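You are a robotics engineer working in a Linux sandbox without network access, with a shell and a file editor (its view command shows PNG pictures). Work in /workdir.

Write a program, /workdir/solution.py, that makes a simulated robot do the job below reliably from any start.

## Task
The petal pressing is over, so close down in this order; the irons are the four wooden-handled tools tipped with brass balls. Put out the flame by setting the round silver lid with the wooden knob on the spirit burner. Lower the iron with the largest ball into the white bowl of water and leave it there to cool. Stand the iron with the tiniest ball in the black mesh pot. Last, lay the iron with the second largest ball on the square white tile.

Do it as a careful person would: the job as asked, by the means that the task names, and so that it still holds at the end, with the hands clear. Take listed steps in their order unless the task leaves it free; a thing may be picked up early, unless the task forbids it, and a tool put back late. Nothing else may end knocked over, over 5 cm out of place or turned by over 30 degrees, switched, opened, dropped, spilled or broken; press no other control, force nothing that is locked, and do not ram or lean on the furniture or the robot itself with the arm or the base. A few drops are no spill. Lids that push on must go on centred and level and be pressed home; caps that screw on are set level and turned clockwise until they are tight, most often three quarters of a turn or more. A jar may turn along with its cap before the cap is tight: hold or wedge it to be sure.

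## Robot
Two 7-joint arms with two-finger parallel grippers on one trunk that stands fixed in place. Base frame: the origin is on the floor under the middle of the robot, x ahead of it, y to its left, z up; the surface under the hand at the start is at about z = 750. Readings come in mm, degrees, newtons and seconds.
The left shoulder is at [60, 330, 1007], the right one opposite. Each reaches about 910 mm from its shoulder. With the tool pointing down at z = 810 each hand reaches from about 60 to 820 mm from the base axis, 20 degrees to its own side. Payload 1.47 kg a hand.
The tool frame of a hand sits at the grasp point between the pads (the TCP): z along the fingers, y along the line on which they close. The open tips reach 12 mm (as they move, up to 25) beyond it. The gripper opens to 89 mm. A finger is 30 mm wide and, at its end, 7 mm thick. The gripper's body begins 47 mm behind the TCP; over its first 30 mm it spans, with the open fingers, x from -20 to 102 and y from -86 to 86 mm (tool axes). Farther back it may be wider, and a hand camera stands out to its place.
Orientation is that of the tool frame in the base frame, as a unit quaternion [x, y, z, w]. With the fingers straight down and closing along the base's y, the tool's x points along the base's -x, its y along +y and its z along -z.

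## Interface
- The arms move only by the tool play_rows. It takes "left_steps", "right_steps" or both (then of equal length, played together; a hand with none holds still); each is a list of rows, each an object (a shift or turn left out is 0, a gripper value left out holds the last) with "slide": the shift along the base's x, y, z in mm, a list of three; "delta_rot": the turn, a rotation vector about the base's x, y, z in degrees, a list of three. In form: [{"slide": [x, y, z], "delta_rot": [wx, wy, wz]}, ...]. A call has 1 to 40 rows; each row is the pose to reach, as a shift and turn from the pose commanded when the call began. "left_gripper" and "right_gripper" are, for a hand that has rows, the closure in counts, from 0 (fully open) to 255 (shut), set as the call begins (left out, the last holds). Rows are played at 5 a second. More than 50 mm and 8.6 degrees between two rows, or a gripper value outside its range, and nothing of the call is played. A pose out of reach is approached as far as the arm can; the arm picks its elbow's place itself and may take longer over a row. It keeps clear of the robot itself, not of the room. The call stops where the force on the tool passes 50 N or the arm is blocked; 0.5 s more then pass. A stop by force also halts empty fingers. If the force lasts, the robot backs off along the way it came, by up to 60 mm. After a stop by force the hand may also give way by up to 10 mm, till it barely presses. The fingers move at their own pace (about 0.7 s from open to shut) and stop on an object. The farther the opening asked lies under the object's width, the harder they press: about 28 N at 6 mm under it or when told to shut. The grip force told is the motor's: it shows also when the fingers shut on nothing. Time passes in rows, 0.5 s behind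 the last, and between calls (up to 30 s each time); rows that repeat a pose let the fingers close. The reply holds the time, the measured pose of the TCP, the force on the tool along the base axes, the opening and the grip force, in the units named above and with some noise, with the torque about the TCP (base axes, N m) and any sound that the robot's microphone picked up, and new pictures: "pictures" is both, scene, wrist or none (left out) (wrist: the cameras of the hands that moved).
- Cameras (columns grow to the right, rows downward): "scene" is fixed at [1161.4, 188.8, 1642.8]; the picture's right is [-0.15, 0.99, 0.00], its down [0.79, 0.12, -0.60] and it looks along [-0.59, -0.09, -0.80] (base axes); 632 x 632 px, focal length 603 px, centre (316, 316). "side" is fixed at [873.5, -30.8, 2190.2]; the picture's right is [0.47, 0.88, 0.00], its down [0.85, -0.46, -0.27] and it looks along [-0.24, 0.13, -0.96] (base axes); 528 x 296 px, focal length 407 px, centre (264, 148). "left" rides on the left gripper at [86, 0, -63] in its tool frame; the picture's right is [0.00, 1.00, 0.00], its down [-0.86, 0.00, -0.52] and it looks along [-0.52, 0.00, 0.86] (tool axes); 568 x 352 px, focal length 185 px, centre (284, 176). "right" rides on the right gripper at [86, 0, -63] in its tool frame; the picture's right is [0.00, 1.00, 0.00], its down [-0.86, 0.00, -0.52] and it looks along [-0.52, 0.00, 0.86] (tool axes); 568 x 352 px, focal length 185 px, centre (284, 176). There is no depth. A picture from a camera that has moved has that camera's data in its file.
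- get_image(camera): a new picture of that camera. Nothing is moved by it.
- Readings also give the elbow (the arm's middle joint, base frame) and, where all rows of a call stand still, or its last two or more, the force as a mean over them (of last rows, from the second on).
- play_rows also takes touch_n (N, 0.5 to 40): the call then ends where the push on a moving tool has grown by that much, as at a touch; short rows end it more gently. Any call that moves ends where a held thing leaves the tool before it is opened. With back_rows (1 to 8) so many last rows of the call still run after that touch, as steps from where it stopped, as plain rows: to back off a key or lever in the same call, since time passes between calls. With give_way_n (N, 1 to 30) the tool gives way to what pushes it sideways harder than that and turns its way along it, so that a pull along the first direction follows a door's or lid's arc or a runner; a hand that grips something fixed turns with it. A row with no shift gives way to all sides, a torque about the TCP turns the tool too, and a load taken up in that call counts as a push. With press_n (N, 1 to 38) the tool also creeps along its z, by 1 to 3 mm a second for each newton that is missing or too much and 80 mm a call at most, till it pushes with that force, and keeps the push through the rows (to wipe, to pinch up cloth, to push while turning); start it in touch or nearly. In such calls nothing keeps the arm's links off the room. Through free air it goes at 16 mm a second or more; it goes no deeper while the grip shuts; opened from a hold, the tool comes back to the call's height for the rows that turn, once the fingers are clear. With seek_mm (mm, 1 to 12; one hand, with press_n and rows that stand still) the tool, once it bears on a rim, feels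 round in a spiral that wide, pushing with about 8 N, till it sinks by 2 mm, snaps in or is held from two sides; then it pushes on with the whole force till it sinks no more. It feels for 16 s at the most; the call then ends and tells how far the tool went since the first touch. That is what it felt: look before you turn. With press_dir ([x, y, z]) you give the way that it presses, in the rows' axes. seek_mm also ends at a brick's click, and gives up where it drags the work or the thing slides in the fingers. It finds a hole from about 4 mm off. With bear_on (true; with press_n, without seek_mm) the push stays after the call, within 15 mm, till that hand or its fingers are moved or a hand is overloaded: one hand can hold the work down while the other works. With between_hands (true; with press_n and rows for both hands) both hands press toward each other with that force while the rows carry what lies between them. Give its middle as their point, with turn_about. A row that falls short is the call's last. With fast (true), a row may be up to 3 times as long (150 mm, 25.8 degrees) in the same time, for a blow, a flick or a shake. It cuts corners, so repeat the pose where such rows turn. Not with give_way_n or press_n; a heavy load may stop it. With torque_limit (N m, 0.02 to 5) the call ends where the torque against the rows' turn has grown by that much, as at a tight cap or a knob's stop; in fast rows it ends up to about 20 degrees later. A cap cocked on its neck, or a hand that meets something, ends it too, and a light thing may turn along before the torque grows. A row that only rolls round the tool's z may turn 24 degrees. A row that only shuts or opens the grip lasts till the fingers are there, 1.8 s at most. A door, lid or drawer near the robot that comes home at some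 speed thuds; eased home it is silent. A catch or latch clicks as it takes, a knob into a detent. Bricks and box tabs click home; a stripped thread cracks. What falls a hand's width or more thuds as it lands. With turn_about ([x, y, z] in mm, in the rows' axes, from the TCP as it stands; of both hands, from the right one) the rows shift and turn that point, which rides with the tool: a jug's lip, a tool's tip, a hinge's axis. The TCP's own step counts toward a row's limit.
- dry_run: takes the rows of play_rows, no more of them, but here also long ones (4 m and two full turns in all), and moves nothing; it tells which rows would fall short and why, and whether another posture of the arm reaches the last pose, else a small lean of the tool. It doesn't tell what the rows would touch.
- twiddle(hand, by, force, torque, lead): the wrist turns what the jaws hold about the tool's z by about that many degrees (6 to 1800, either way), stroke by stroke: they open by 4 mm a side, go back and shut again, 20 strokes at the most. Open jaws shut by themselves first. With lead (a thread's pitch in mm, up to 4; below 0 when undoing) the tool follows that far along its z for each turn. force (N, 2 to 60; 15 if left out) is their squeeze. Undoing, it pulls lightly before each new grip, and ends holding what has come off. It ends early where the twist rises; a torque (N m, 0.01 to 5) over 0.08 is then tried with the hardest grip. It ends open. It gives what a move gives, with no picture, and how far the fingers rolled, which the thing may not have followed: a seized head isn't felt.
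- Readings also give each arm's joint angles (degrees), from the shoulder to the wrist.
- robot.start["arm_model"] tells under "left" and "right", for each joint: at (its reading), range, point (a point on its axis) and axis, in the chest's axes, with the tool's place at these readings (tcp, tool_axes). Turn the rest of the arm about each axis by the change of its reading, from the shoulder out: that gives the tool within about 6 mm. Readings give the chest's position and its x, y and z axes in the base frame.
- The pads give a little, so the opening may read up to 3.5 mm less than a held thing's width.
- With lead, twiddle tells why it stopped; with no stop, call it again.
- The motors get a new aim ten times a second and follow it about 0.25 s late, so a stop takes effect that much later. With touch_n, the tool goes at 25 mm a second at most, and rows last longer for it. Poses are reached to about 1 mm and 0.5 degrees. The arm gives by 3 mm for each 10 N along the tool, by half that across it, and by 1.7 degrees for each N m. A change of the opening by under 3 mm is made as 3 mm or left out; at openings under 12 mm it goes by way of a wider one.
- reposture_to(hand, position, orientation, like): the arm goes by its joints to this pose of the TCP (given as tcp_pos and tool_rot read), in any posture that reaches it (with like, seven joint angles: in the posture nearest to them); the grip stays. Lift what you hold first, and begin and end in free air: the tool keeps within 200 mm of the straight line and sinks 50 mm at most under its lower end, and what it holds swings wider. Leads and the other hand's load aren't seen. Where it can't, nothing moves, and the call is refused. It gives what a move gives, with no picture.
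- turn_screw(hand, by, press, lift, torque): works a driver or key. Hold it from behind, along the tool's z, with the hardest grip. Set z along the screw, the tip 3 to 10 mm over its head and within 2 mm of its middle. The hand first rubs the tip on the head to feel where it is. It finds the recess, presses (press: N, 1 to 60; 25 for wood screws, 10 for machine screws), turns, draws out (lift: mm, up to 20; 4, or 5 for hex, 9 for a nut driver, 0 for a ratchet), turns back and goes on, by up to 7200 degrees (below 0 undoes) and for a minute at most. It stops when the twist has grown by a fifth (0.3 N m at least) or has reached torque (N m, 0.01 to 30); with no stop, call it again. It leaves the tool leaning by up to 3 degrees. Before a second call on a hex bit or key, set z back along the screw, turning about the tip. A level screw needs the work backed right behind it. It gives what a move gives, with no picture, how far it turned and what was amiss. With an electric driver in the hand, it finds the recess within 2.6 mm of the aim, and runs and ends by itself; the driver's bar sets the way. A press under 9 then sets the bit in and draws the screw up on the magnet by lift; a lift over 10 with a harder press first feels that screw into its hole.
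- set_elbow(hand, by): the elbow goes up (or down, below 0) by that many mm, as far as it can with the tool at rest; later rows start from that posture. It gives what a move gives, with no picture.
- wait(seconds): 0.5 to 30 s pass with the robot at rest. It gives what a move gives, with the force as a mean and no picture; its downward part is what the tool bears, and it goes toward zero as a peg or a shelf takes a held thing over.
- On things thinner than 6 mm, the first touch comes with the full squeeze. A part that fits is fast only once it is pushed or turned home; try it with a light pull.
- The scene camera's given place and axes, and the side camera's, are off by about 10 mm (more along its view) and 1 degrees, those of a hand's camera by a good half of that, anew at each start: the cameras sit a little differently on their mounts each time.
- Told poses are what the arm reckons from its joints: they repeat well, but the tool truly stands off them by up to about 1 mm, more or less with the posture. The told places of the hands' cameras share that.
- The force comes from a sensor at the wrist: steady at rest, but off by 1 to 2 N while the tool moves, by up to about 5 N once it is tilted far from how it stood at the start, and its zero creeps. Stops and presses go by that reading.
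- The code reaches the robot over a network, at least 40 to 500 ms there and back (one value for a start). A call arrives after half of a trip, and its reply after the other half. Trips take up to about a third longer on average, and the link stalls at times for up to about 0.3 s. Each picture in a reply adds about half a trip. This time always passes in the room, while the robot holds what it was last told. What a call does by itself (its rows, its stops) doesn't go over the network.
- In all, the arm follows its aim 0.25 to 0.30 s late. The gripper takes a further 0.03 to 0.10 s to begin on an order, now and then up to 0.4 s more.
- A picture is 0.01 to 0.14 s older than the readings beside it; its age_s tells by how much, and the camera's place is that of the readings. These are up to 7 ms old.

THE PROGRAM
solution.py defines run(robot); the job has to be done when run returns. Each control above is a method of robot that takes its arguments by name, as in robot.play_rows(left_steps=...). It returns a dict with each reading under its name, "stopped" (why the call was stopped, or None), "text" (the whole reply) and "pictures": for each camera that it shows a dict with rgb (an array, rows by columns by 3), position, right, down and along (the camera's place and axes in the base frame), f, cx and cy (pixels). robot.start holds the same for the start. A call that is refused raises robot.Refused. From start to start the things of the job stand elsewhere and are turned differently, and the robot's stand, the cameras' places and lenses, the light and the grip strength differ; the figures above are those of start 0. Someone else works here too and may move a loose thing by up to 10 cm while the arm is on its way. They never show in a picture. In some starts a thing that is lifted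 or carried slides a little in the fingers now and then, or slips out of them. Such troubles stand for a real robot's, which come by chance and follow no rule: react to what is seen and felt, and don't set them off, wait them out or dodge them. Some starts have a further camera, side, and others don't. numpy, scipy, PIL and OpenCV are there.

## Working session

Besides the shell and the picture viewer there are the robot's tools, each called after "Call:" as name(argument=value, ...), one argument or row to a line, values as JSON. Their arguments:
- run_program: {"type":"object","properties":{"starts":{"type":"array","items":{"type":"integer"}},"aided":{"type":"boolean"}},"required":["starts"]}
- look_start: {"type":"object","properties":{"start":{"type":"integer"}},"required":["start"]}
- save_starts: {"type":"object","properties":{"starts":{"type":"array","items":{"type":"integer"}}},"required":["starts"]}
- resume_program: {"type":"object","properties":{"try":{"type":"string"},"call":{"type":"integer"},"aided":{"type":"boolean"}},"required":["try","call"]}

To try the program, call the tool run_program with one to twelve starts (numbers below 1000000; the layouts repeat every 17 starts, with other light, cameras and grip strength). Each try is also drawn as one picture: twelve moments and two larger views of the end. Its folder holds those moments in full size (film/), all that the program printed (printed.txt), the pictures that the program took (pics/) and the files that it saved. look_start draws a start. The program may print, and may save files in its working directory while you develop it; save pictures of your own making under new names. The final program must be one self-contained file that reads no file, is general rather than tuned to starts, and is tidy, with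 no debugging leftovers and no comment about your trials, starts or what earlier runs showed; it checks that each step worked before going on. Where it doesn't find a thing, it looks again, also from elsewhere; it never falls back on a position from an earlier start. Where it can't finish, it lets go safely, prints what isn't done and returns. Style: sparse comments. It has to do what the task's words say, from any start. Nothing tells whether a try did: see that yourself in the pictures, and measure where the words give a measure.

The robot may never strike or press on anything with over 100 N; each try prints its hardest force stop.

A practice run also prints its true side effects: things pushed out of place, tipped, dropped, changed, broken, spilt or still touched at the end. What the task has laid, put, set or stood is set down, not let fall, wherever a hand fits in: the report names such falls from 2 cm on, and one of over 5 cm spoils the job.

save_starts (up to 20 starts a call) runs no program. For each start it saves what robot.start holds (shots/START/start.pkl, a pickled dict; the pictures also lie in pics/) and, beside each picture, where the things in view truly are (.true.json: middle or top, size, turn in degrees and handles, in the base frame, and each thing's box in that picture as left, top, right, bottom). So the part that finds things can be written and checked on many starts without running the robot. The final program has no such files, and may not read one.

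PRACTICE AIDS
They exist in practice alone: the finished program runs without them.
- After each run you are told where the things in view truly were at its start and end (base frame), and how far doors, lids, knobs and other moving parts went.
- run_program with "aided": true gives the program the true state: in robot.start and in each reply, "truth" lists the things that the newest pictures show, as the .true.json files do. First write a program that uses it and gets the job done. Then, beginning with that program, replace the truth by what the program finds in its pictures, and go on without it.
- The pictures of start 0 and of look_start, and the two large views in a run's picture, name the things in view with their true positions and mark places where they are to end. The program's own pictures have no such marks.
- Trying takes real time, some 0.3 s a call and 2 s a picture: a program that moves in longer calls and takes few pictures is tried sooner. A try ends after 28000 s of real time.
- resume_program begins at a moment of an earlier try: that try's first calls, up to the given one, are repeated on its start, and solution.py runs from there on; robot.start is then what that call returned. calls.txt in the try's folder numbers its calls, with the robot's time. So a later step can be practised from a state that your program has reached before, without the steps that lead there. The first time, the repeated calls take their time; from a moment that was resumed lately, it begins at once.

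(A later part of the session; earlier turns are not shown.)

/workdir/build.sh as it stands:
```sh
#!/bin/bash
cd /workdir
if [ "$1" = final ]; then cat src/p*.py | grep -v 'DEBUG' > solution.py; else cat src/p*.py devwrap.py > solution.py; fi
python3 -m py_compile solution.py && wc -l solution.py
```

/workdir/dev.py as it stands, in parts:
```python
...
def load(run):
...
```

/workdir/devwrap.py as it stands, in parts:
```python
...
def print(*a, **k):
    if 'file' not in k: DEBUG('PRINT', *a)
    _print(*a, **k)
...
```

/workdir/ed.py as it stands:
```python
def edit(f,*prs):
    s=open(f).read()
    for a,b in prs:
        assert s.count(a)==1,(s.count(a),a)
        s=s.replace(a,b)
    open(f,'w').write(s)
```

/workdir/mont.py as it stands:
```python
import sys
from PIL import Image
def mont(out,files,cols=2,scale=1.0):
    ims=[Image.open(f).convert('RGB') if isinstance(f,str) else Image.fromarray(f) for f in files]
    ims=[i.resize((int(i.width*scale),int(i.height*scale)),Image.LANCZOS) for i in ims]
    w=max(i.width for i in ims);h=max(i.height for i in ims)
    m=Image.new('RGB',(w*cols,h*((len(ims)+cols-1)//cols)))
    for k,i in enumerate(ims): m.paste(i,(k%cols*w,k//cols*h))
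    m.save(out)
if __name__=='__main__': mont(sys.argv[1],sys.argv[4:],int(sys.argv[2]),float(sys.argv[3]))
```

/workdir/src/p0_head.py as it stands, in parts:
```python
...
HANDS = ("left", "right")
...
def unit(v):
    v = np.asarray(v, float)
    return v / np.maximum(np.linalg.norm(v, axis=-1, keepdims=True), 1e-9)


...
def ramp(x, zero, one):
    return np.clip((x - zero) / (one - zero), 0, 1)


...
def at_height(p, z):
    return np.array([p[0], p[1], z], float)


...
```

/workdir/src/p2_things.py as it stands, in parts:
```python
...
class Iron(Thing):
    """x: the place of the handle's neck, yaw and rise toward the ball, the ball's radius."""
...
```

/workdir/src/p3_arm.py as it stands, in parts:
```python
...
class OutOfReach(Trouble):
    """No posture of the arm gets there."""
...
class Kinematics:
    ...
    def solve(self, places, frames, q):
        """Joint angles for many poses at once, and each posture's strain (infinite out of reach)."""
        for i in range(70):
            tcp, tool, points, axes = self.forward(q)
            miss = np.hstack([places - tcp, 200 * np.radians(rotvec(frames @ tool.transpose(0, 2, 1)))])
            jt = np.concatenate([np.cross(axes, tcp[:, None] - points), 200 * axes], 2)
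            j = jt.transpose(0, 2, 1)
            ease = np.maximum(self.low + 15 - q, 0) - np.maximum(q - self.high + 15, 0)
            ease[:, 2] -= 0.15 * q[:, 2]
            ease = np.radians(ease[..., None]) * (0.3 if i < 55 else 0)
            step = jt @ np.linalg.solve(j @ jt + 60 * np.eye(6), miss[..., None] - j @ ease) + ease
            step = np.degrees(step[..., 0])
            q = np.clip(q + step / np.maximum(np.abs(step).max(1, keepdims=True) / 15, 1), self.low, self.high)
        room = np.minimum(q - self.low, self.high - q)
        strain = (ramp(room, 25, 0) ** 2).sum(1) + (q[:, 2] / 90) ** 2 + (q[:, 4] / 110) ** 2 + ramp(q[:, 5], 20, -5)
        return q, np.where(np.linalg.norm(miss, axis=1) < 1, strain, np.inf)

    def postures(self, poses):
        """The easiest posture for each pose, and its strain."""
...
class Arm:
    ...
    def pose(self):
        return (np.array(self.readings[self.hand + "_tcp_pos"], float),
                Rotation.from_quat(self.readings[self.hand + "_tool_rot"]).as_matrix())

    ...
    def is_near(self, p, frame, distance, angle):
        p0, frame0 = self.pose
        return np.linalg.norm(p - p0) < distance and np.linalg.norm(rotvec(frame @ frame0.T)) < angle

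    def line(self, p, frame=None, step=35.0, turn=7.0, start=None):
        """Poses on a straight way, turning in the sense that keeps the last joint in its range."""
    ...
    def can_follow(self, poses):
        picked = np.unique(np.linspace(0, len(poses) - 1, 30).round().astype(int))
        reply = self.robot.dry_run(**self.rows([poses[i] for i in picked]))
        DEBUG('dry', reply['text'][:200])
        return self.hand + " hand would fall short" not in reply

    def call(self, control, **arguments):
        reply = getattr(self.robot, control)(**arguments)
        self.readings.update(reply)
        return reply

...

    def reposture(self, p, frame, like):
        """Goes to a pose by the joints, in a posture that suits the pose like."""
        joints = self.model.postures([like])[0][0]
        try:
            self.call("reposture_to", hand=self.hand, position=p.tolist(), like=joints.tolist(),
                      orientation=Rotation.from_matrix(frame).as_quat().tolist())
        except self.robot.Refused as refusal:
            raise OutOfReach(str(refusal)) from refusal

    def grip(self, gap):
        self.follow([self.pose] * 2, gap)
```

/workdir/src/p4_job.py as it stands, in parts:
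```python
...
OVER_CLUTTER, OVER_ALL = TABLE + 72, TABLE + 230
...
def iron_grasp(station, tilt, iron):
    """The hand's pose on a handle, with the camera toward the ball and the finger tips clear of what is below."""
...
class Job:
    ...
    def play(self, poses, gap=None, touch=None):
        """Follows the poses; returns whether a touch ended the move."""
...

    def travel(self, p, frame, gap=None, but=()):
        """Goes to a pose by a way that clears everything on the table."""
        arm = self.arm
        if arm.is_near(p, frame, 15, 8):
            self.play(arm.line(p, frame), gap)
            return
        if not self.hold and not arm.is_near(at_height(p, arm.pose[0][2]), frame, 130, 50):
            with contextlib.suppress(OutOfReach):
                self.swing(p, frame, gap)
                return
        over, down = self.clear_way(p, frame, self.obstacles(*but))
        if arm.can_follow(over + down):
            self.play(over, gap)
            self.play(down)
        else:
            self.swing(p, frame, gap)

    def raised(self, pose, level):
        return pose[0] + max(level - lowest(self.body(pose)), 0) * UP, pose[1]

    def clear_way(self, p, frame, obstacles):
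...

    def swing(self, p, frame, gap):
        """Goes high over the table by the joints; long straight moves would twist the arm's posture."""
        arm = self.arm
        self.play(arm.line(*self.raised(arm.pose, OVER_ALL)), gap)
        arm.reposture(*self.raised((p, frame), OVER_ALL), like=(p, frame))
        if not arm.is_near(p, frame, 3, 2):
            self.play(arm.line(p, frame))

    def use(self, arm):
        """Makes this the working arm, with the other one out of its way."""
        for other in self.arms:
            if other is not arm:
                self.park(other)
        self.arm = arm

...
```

```bash
cd /workdir && cat > lg.sh <<'E'
#!/bin/bash
awk -v a=$2 -v b=$3 '$1>=a && $1<=b' runs/$1/log.txt | grep -v -e ' cand ' -e 'every row is in' | grep -v -E "${4:-zzzz}" | sed -e 's/stopped in row/row/; s/; the command.*//' | cut -c1-${5:-190}
E
chmod +x lg.sh; ./lg.sh 007_start1 181 230 spot; echo; ./lg.sh 007_start5 225 300 'spot [^m]'
```

```text
184.5   mv swing<travel<grasp<lay_on_tile r 6 [733.4, 137.2, 1042.1] F [0.6, 1.8, 2.7] gap 45.6 0.1 [ 22  42  20  75  28   6 116]  
187.2 REPOSTURE_TO reposture<swing<travel<grasp<lay_on_tile r 0 [317.2, 164.6, 1004.6] F [0.4, 0.1, -0.1] gap 45.6 0.1 [ 69  24  -6  78  -3  87 148]  
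189.5   mv swing<travel<grasp<lay_on_tile r 8 [317.6, 165.8, 822.2] F [0.3, 0.2, 0.1] gap 45.6 0.1 [ 68  33  -5  95  -3  61 150]  
191.0   mv grasp<lay_on_tile r 1 [317.9, 163.3, 814.1] F [0.3, 0.2, -0.1] gap 45.6 0.1 [ 68  33  -5  96  -3  60 150]  
193.3   mv grasp<lay_on_tile r 5 [317.8, 164.6, 777.9] F [0.4, -0.1, -0.2] gap 45.6 0.1 [ 68  36  -5  97  -3  55 150]  
193.3 at grasp False [318.4 156.8 767.  275.8   2.4  13.1] 0.813953488372093 3.718272298668509
195.1   mv grip<grasp<lay_on_tile r 2 [317.8, 164.6, 778.2] F [0.5, 0.0, -0.2] gap 25.5 27.8 [ 68  36  -5  97  -3  55 150]  
196.8   mv lift_iron<lay_on_tile r 8 [317.2, 164.6, 835.4] F [0.5, 0.0, 0.1] gap 0.0 20.6 [ 69  31  -5  95  -3  62 150] row 6 (right hand): the held thing left the tool
196.8 PRINT medium iron to the tile: the medium iron slipped out of the fingers
197.7   mv put_back r 1 [317.1, 164.2, 848.9] F [0.3, -0.1, -0.2] gap 0.0 21.5 [ 69  30  -5  95  -3  64 150]  
199.5   mv grip<put_back r 2 [317.4, 164.1, 848.7] F [0.3, 0.0, -0.2] gap 88.7 0.1 [ 69  30  -5  95  -3  64 150]  
203.3   mv swing<travel<aim<confirm r 7 [317.2, 164.8, 994.2] F [0.2, 0.3, -0.1] gap 88.7 0.1 [ 68  24  -5  80  -4  85 148]  
207.2 REPOSTURE_TO reposture<swing<travel<aim<confirm r 0 [445.2, 119.7, 996.6] F [0.2, 0.8, 0.8] gap 88.7 0.0 [ 47   4   3 119  -1  27   1]  
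208.1   mv swing<travel<aim<confirm r 1 [445.1, 120.3, 981.5] F [0.4, 0.8, 1.1] gap 88.7 0.0 [ 47   5   3 120  -1  24   1]  
210.7   mv swing<travel<aim<confirm r 1 [445.1, 120.0, 997.9] F [0.2, 0.6, 1.0] gap 88.7 0.1 [ 46   4   3 119  -1  27   1]  
213.2 REPOSTURE_TO reposture<swing<travel<aim<confirm r 0 [402.2, 202.5, 991.6] F [0.5, -0.7, -0.3] gap 88.7 0.1 [ 56  34   1  66   0  80 -82]  
214.3   mv swing<travel<aim<confirm r 1 [402.3, 202.8, 969.7] F [0.0, 0.0, -0.1] gap 88.7 0.0 [ 56  34   2  70  -1  76 -82]  
218.9   mv swing<travel<grasp<lay_on_tile r 1 [403.0, 202.7, 991.8] F [0.1, -0.5, -0.1] gap 45.6 0.0 [ 56  34   2  66  -1  80 -82]  
224.3 REPOSTURE_TO reposture<swing<travel<grasp<lay_on_tile r 0 [316.4, 167.5, 1004.1] F [0.2, 0.0, 0.0] gap 45.6 0.1 [ 70  25  -7  77  -2  87 148]  
226.6   mv swing<travel<grasp<lay_on_tile r 8 [316.6, 168.6, 823.6] F [0.4, -0.1, 0.1] gap 45.6 0.1 [ 70  33  -6  95  -2  61 150]  
228.2   mv grasp<lay_on_tile r 1 [317.2, 167.8, 813.7] F [0.2, 0.0, 0.5] gap 45.6 0.1 [ 70  34  -6  95  -2  60 150]  

225.0   mv grip<let_go<stand_in_pot l 2 [775.0, -98.6, 913.9] F [-0.8, -0.3, -0.6] gap 54.0 0.1 [  41   57  -13   60  -32   24 -100]  
226.6   mv grip<let_go<stand_in_pot l 2 [774.9, -98.6, 913.9] F [-0.8, 0.0, -0.7] gap 60.1 0.1 [  41   57  -13   60  -32   24 -100]  
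229.2   mv let_go<stand_in_pot l 8 [726.3, -93.3, 956.1] F [-0.7, -0.3, -0.6] gap 60.1 0.1 [ 46  43 -16  76 -36  23 -95]  
229.2 in pot [ 793.1 -125.7  832.7 -116.5  -59.7    4.4] [ 774.5 -163.1  761.1] 0.8842105263157894 1.9
229.2 spot medium iron [58, 59, 60] NONE 
235.0   mv swing<travel<park<use<grasp<lay_on_tile l 2 [725.9, -93.8, 1019.9] F [-0.8, -0.2, -0.3] gap 88.8 0.1 [  44   39  -12   73  -33   30 -101]  
237.5 REPOSTURE_TO reposture<swing<travel<park<use<grasp<lay_on l 0 [379.8, 469.6, 1119.6] F [-0.5, -0.5, 0.1] gap 88.8 0.1 [ -21  -24   -2  115    0   89 -113]  
239.0   mv swing<travel<grasp<lay_on_tile r 1 [380.1, -470.1, 1120.1] F [-0.2, 0.1, 0.0] gap 45.6 0.0 [ -21  -24   -2  115   -1   89 -113]  
239.0 REFUSED reposture_to it found no way there; nothing moved
239.0 dry right hand would fall short: row 28, 29 (row 28: joint 7 at its end (1 is at the shoulder); short by 2.0 mm and 6.0 degrees; another posture of the arm reaches the last pose)
241.2   mv swing<travel<grasp<lay_on_tile r 1 [380.1, -470.1, 1120.1] F [0.0, 0.0, -0.1] gap 45.6 0.1 [ -21  -24   -2  115   -1   89 -113]  
241.2 REFUSED reposture_to it found no way there; nothing moved
241.2 PRINT medium iron to the tile: it found no way there; nothing moved
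243.0   mv put_back r 1 [380.1, -470.1, 1120.1] F [-0.3, 0.1, -0.2] gap 45.6 0.0 [ -21  -24   -2  115   -1   89 -113]  
244.8   mv grip<put_back r 2 [380.1, -470.1, 1120.1] F [-0.3, 0.0, -0.2] gap 88.8 0.1 [ -21  -24   -2  115   -1   89 -113]  
244.8 spot medium iron [61, 62] [375.5 223.1 766.  267.9  -0.2  12.9] sup 0.94 seen 1.0 ERR [ 0.4 -2.2  2. ] true [375. 222. 764.] 88.0 0
248.8   mv swing<travel<aim<confirm r 1 [380.1, -470.1, 1120.1] F [-0.1, 0.0, -0.2] gap 88.8 0.0 [ -21  -24   -2  115   -1   89 -113]  
252.2 REPOSTURE_TO reposture<swing<travel<aim<confirm r 0 [497.1, 170.8, 996.8] F [0.0, 0.6, 0.0] gap 88.8 0.0 [ 47  18   2 101  -1  31   1]  
253.3   mv swing<travel<aim<confirm r 1 [499.1, 169.7, 982.3] F [0.1, 0.2, -0.1] gap 88.8 0.2 [ 47  18   2 102  -1  29   0]  
253.3 spot medium iron [67, 68] [375.6 224.2 765.5 267.6  -1.   12.8] sup 0.94 seen 1.2 ERR [ 0.5 -1.   1.4] true [375. 222. 764.] 88.0 0
258.6   mv swing<travel<aim<confirm r 1 [499.0, 169.8, 995.5] F [0.1, 0.1, -0.5] gap 88.8 0.2 [ 47  18   2 101  -1  31   0]  
258.6 REFUSED reposture_to it found no way there; nothing moved
258.6 dry right hand would fall short: row 15, 16 (row 15: the arm is stretched; short by 7.0 mm and 5.0 degrees; no clear posture reaches the last pose from here; it does with the tool turn
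260.8   mv swing<travel<aim<confirm r 1 [499.1, 170.2, 997.1] F [0.0, 0.4, -0.2] gap 88.8 0.0 [ 47  18   2 101  -1  31   0]  
260.8 REFUSED reposture_to it found no way there; nothing moved
260.8 spot medium iron [71, 72, 73] [375.4 224.9 765.1 267.6  -0.9  12.8] sup 0.92 seen 1.5 ERR [ 0.3 -0.3  1. ] true [375. 222. 764.] 88.0 0
264.8   mv swing<travel<park<use<grasp<lay_on_tile r 1 [499.1, 170.2, 996.9] F [0.2, 0.3, -0.1] gap 88.8 0.0 [ 47  18   2 101  -1  31   0]  
268.3 REPOSTURE_TO reposture<swing<travel<park<use<grasp<lay_on r 0 [379.7, -469.7, 1120.0] F [0.2, 0.1, 0.0] gap 88.8 0.2 [ -21  -24   -2  115   -1   89 -113]  
269.9   mv swing<travel<grasp<lay_on_tile l 1 [380.2, 469.8, 1120.1] F [-0.8, -0.3, -0.1] gap 45.6 0.1 [ -21  -24   -2  115    0   89 -113]  
272.2 REPOSTURE_TO reposture<swing<travel<grasp<lay_on_tile l 0 [376.2, 234.9, 1003.9] F [-1.1, -0.5, -0.5] gap 45.6 0.2 [ 31 -32 -17 140   0  69 -77]  
272.2 JUMP medium ball iron [375. 222. 764.] [349. 268. 765.] 88.0 66.0 27
274.8   mv swing<travel<grasp<lay_on_tile l 8 [375.4, 236.1, 823.5] F [-0.6, -0.7, 0.6] gap 45.6 0.0 [ 35 -14 -24 158   8  33 -88]  
274.8 JUMP medium ball iron [349. 268. 765.] [336. 274. 765.] 66.0 66.0 26
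274.8 spot medium iron [74, 75] [338.3 278.1 765.8 247.1   1.   13.6] sup 0.85 seen 1.2 MOVED 88 ERR [1.8 0.4 0.8] true [335. 274. 765.] 66.0 22
279.6   mv travel<grasp<lay_on_tile l 6 [342.0, 287.1, 846.1] F [-0.6, -0.9, 0.4] gap 45.6 0.1 [  30  -25  -29  161   -4   45 -107]  
280.9   mv travel<grasp<lay_on_tile l 1 [342.3, 287.9, 823.1] F [-0.9, -0.3, 0.3] gap 45.6 0.1 [  31  -21  -31  162   -2   40 -109]  
280.9 spot medium iron [76, 77] [337.8 278.3 765.1 246.5   0.3  13.5] sup 0.92 seen 1.7 ERR [1.2 0.6 0.1] true [335. 274. 765.] 66.0 22
283.7   mv grasp<lay_on_tile l 1 [342.7, 288.0, 813.6] F [-1.0, -0.2, 0.5] gap 45.6 0.1 [  32  -19  -32  162   -1   38 -110]  
286.3   mv grasp<lay_on_tile l 5 [342.0, 287.7, 778.6] F [-0.7, -0.5, 0.1] gap 45.6 0.1 [  37  -11  -35  164    6   28 -117]  
286.3 at grasp False [338.3 279.6 765.2 246.5   0.8  13.6] 0.9024390243902439 1.5772753969913942
288.9   mv grip<grasp<lay_on_tile l 2 [342.2, 287.6, 778.7] F [-0.1, -0.5, 0.0] gap 25.6 26.3 [  37  -11  -35  164    6   28 -117]  
291.6   mv lift_iron<lay_on_tile l 8 [341.3, 287.1, 853.1] F [-1.2, -0.6, -1.5] gap 25.6 25.6 [  29  -27  -28  160   -4   47 -107]  
291.6 hold [ 336.9  277.8  839.5 -113.6    0.3   13.5] [ 338.1  277.5  838.4 -114.     0.1   13.6] 0.9130434782608695 1.38
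291.6 held medium iron 80 slid 1.7 ERR [ 0.4  0.8 -0.6] true [336. 273. 839.] 66.0 23
297.0   mv travel<bring_over<lay_on_tile l 12 [530.5, 207.2, 851.6] F [-0.9, -0.4, -1.3] gap 25.6 26.4 [  40   18  -30  116   20   56 -139]  
297.0 hold [ 523.6  199.8  836.9 -137.3    0.1   13.6] [ 524.2  200.3  837.  -137.2   -5.6   13.6] 0.9117647058823529 1.36
297.0 held medium iron 82 SLID 9.0 ERR [ 1.2  0.6 -0.4] true [520. 197. 837.] 43.0 24
```

```bash
cd /workdir && cat > t1.py <<'E'
from dev import *
st=pickle.load(open('shots/5/start.pkl','rb'))
for x,y,yaw in ((375.5,223.1,267.9),(318,156,276),(326,238,270),(280,260,274)):
  iron=Iron([x,y,765,yaw,0,13])
  for h in HANDS:
    K=Kinematics(st,h)
    q,s=K.postures([iron_grasp(92,t,iron) for t in (10,0,22)])
    print(h,[(list(np.round(a).astype(int).tolist()),round(float(b),2)) for a,b in zip(q,s)])
E
python3 t1.py; ./lg.sh 007_start5 30 80 'spot [^l]|found'
```

```text
left [([16, -3, -1, 158, 24, 24, -99], 0.08), ([17, -2, 0, 158, 0, 25, -75], 0.02), ([11, -2, -2, 157, 46, 31, -125], 0.19)]
right [([66, 56, -7, 63, 2, 70, 153], 0.05), ([66, 47, -8, 81, 7, 53, 149], 0.01), ([58, 83, 48, 30, -56, 106, -173], inf)]
left [([22, -9, 11, 166, 30, 19, -79], 0.37), ([33, -6, 0, 162, 0, 24, -51], 0.11), ([24, -10, 6, 167, 63, 21, -114], 0.59)]
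right [([70, 37, -6, 97, -2, 55, 149], 0.01), ([63, 31, -1, 108, 1, 41, 146], 0.0), ([71, 46, -6, 80, -7, 73, 153], 0.05)]
left [([15, -13, -1, 169, 24, 23, -98], 0.4), ([17, -11, 1, 168, 0, 24, -73], 0.29), ([10, -12, -3, 167, 46, 30, -125], 0.46)]
right [([71, 53, -7, 67, 2, 69, 155], 0.1), ([71, 45, -8, 84, 7, 51, 151], 0.03), ([60, 81, 52, 30, -57, 106, -173], inf)]
left [([11, -25, 1, 179, 24, 26, -95], 1.03), ([15, -23, 2, 177, 1, 26, -71], 0.87), ([4, -24, -1, 177, 44, 32, -122], 1.04)]
right [([76, 54, -7, 66, 2, 69, 156], 0.11), ([76, 46, -8, 83, 7, 52, 152], 0.03), ([66, 82, 49, 30, -55, 106, -173], inf)]
31.8 REPOSTURE_TO reposture<swing<travel<aim<views_from<survey r 0 [369.8, -118.5, 1002.7] F [-0.1, 0.1, 0.4] gap 88.8 0.1 [  28  -11   -1  122   11   80 -135]  
33.7   mv swing<travel<aim<views_from<survey r 1 [370.1, -118.9, 1002.9] F [-0.2, 0.0, 0.2] gap 88.8 0.2 [  28  -11   -1  122   11   80 -135]  
36.8 REPOSTURE_TO reposture<swing<travel<aim<views_from<survey r 0 [645.1, -10.4, 1019.9] F [-0.1, -0.1, 0.1] gap 88.8 0.0 [  29   50   -2   34    2   96 -102]  
38.6   mv swing<travel<aim<views_from<survey r 1 [645.0, -10.4, 1019.9] F [-0.2, 0.1, 0.0] gap 88.8 0.1 [  29   50   -2   34    2   96 -102]  
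41.4 REPOSTURE_TO reposture<swing<travel<aim<views_from<survey r 0 [432.9, -41.9, 1001.8] F [0.2, 0.0, 0.1] gap 88.8 0.0 [ 35  -4   1 116   4  64 -45]  
43.2   mv swing<travel<aim<views_from<survey r 1 [433.4, -41.8, 1002.0] F [-0.2, 0.2, 0.2] gap 88.8 0.0 [ 35  -4   1 116   4  64 -45]  
46.0 REPOSTURE_TO reposture<swing<travel<aim<views_from<survey r 0 [458.8, -140.6, 993.9] F [-0.2, 0.1, -0.3] gap 88.8 0.1 [ 23 -16   4 133  -7  50  32]  
46.0 calib 22 1371 [1121  458  475 1131  318  290  284  257 1105  309  269  273  379] 0.35 [  0   2   1  16 130 167  60  25  15  23  72 153  16  13  15   6   6  12  22]
46.0 calib 7 1265 [1068  363  376 1063  261  261  226  193 1049  257  243  224  312] 0.19 [  0   0   1   5  13 113 160  58   9   7   9  43 157  16   5  14   3   9  16]
46.0 calib 5 1273 [1065  343  360 1065  257  272  230  182 1064  244  245  210  311] 0.15 [  0   0   0   2  13 108 139  48  10   7   8  40 153  13   4  15   4   3  11]
46.0 mounts {'scene': array([ 4.3,  2.6, 16.9,  0.2, -0.4,  1.5]), 'left': array([-2.6,  3.8,  2.1, -0. ,  0.5,  0.1]), 'right': array([ 2.8,  0.1,  3. , -0.1, -0.6, -0.6])}
46.0 spot large iron [13, 14, 15] [321.6 -62.  769.5 305.2   3.5  18.7] sup 0.84 seen 0.9 ERR [0.9 0.5 0. ] true [326. -70. 770.] 125.0 3
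46.0 spot lid [13, 14, 15] [390.2  47.6 782.4   0.   -0. ] sup 0.97 seen 1.6 ERR [ 1.1 -0.1  0.4] true [389.  48. 769.] 87.0 0
65.4   mv swing<travel<park<use<grasp<cover_burner r 1 [459.4, -139.9, 995.1] F [-0.1, 0.4, -0.2] gap 88.8 0.1 [ 23 -16   4 133  -7  50  32]  
69.6 REPOSTURE_TO reposture<swing<travel<park<use<grasp<cover_ r 0 [379.9, -469.8, 1119.9] F [-0.2, 0.2, -0.1] gap 88.8 0.0 [ -22  -24   -2  115   -1   89 -113]  
71.3   mv swing<travel<grasp<cover_burner l 1 [379.9, 470.4, 1120.2] F [-0.3, -0.2, -0.2] gap 50.0 0.1 [ -22  -24   -2  115    0   89 -113]  
74.5 REPOSTURE_TO reposture<swing<travel<grasp<cover_burner l 0 [390.4, 48.5, 1001.2] F [0.0, -0.3, -0.2] gap 50.0 0.0 [  39   -8    1  120    0   68 -120]  
77.7   mv swing<travel<grasp<cover_burner l 7 [389.6, 46.7, 840.2] F [-0.5, -0.5, -0.7] gap 50.0 0.1 [  39    5    2  134    0   41 -119]  
77.7 spot lid [16, 17] [390.   47.3 782.7  -0.   -0. ] sup 0.99 seen 1.5 ERR [ 1.  -0.5  0.7] true [389.  48. 769.] 87.0 0
```

```bash
cd /workdir && python3 - <<'E'
from ed import edit
s=open('src/p4_job.py').read()
i=s.index('    def travel(');j=s.index('    def raised(')
s=s[:i]+'''    def travel(self, p, frame, gap=None, but=()):
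        """Goes to a pose by a way that clears everything on the table."""
        arm, obstacles = self.arm, self.obstacles(*but)
        if not arm.is_near(p, frame, 15, 8):
            far = not self.hold and not arm.is_near(at_height(p, arm.pose[0][2]), frame, 130, 50)
            if far or not arm.can_follow(sum(self.clear_way(p, frame, obstacles), [])):
                with contextlib.suppress(OutOfReach):
                    self.swing_toward(p, frame)
        if arm.is_near(p, frame, 15, 8):
            self.play(arm.line(p, frame), gap)
            return
        over, down = self.clear_way(p, frame, obstacles)
        if not arm.can_follow(over + down):
            raise OutOfReach("the arm can't get there")
        self.play(over, gap)
        self.play(down)

'''+s[j:]
i=s.index('    def swing(');j=s.index('    def use(')
s=s[:i]+'''    def swing_toward(self, p, frame):
        """Goes high over the table by the joints; long straight moves would twist the arm's posture."""
        arm, first = self.arm, self.raised(self.arm.pose, OVER_ALL)
        if not arm.is_near(*first, 10, 5):
            self.play(arm.line(*first))
        above, inward = self.raised((p, frame), OVER_ALL)[0], unit(at_height(arm.model.shoulder - p, 0))
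        arm.reposture(above + np.outer(range(0, 201, 40), inward), frame, like=(p, frame))

'''+s[j:]
open('src/p4_job.py','w').write(s)
s=open('src/p3_arm.py').read()
i=s.index('    def reposture(');j=s.index('    def grip(')
s=s[:i]+'''    def reposture(self, places, frame, like):
        """Goes by the joints to one of the places, an early one if it is easy, in a posture that suits like."""
        seeds = self.model.postures([like])[0].repeat(len(places), 0)
        joints, strains = self.model.solve(places, np.array([frame] * len(places)), seeds)
        best = (strains + 0.25 * np.arange(len(places))).argmin()
        try:
            self.call("reposture_to", hand=self.hand, position=places[best].tolist(), like=joints[best].tolist(),
                      orientation=Rotation.from_matrix(frame).as_quat().tolist())
        except self.robot.Refused as refusal:
            raise OutOfReach(str(refusal)) from refusal

'''+s[j:]
open('src/p3_arm.py','w').write(s)
edit('src/p3_arm.py',
('''        strain = (ramp(room, 25, 0) ** 2).sum(1) + (q[:, 2] / 90) ** 2 + (q[:, 4] / 110) ** 2 + ramp(q[:, 5], 20, -5)
''','''        strain = (ramp(room, 25, 0) ** 2).sum(1) + (q[:, 2] / 90) ** 2 + (q[:, 4] / 110) ** 2
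        strain += 0.6 * ramp(q[:, 3], 100, 40) + ramp(q[:, 5], 20, -5)
'''))
E
./build.sh
```

```text
1585 solution.py
```

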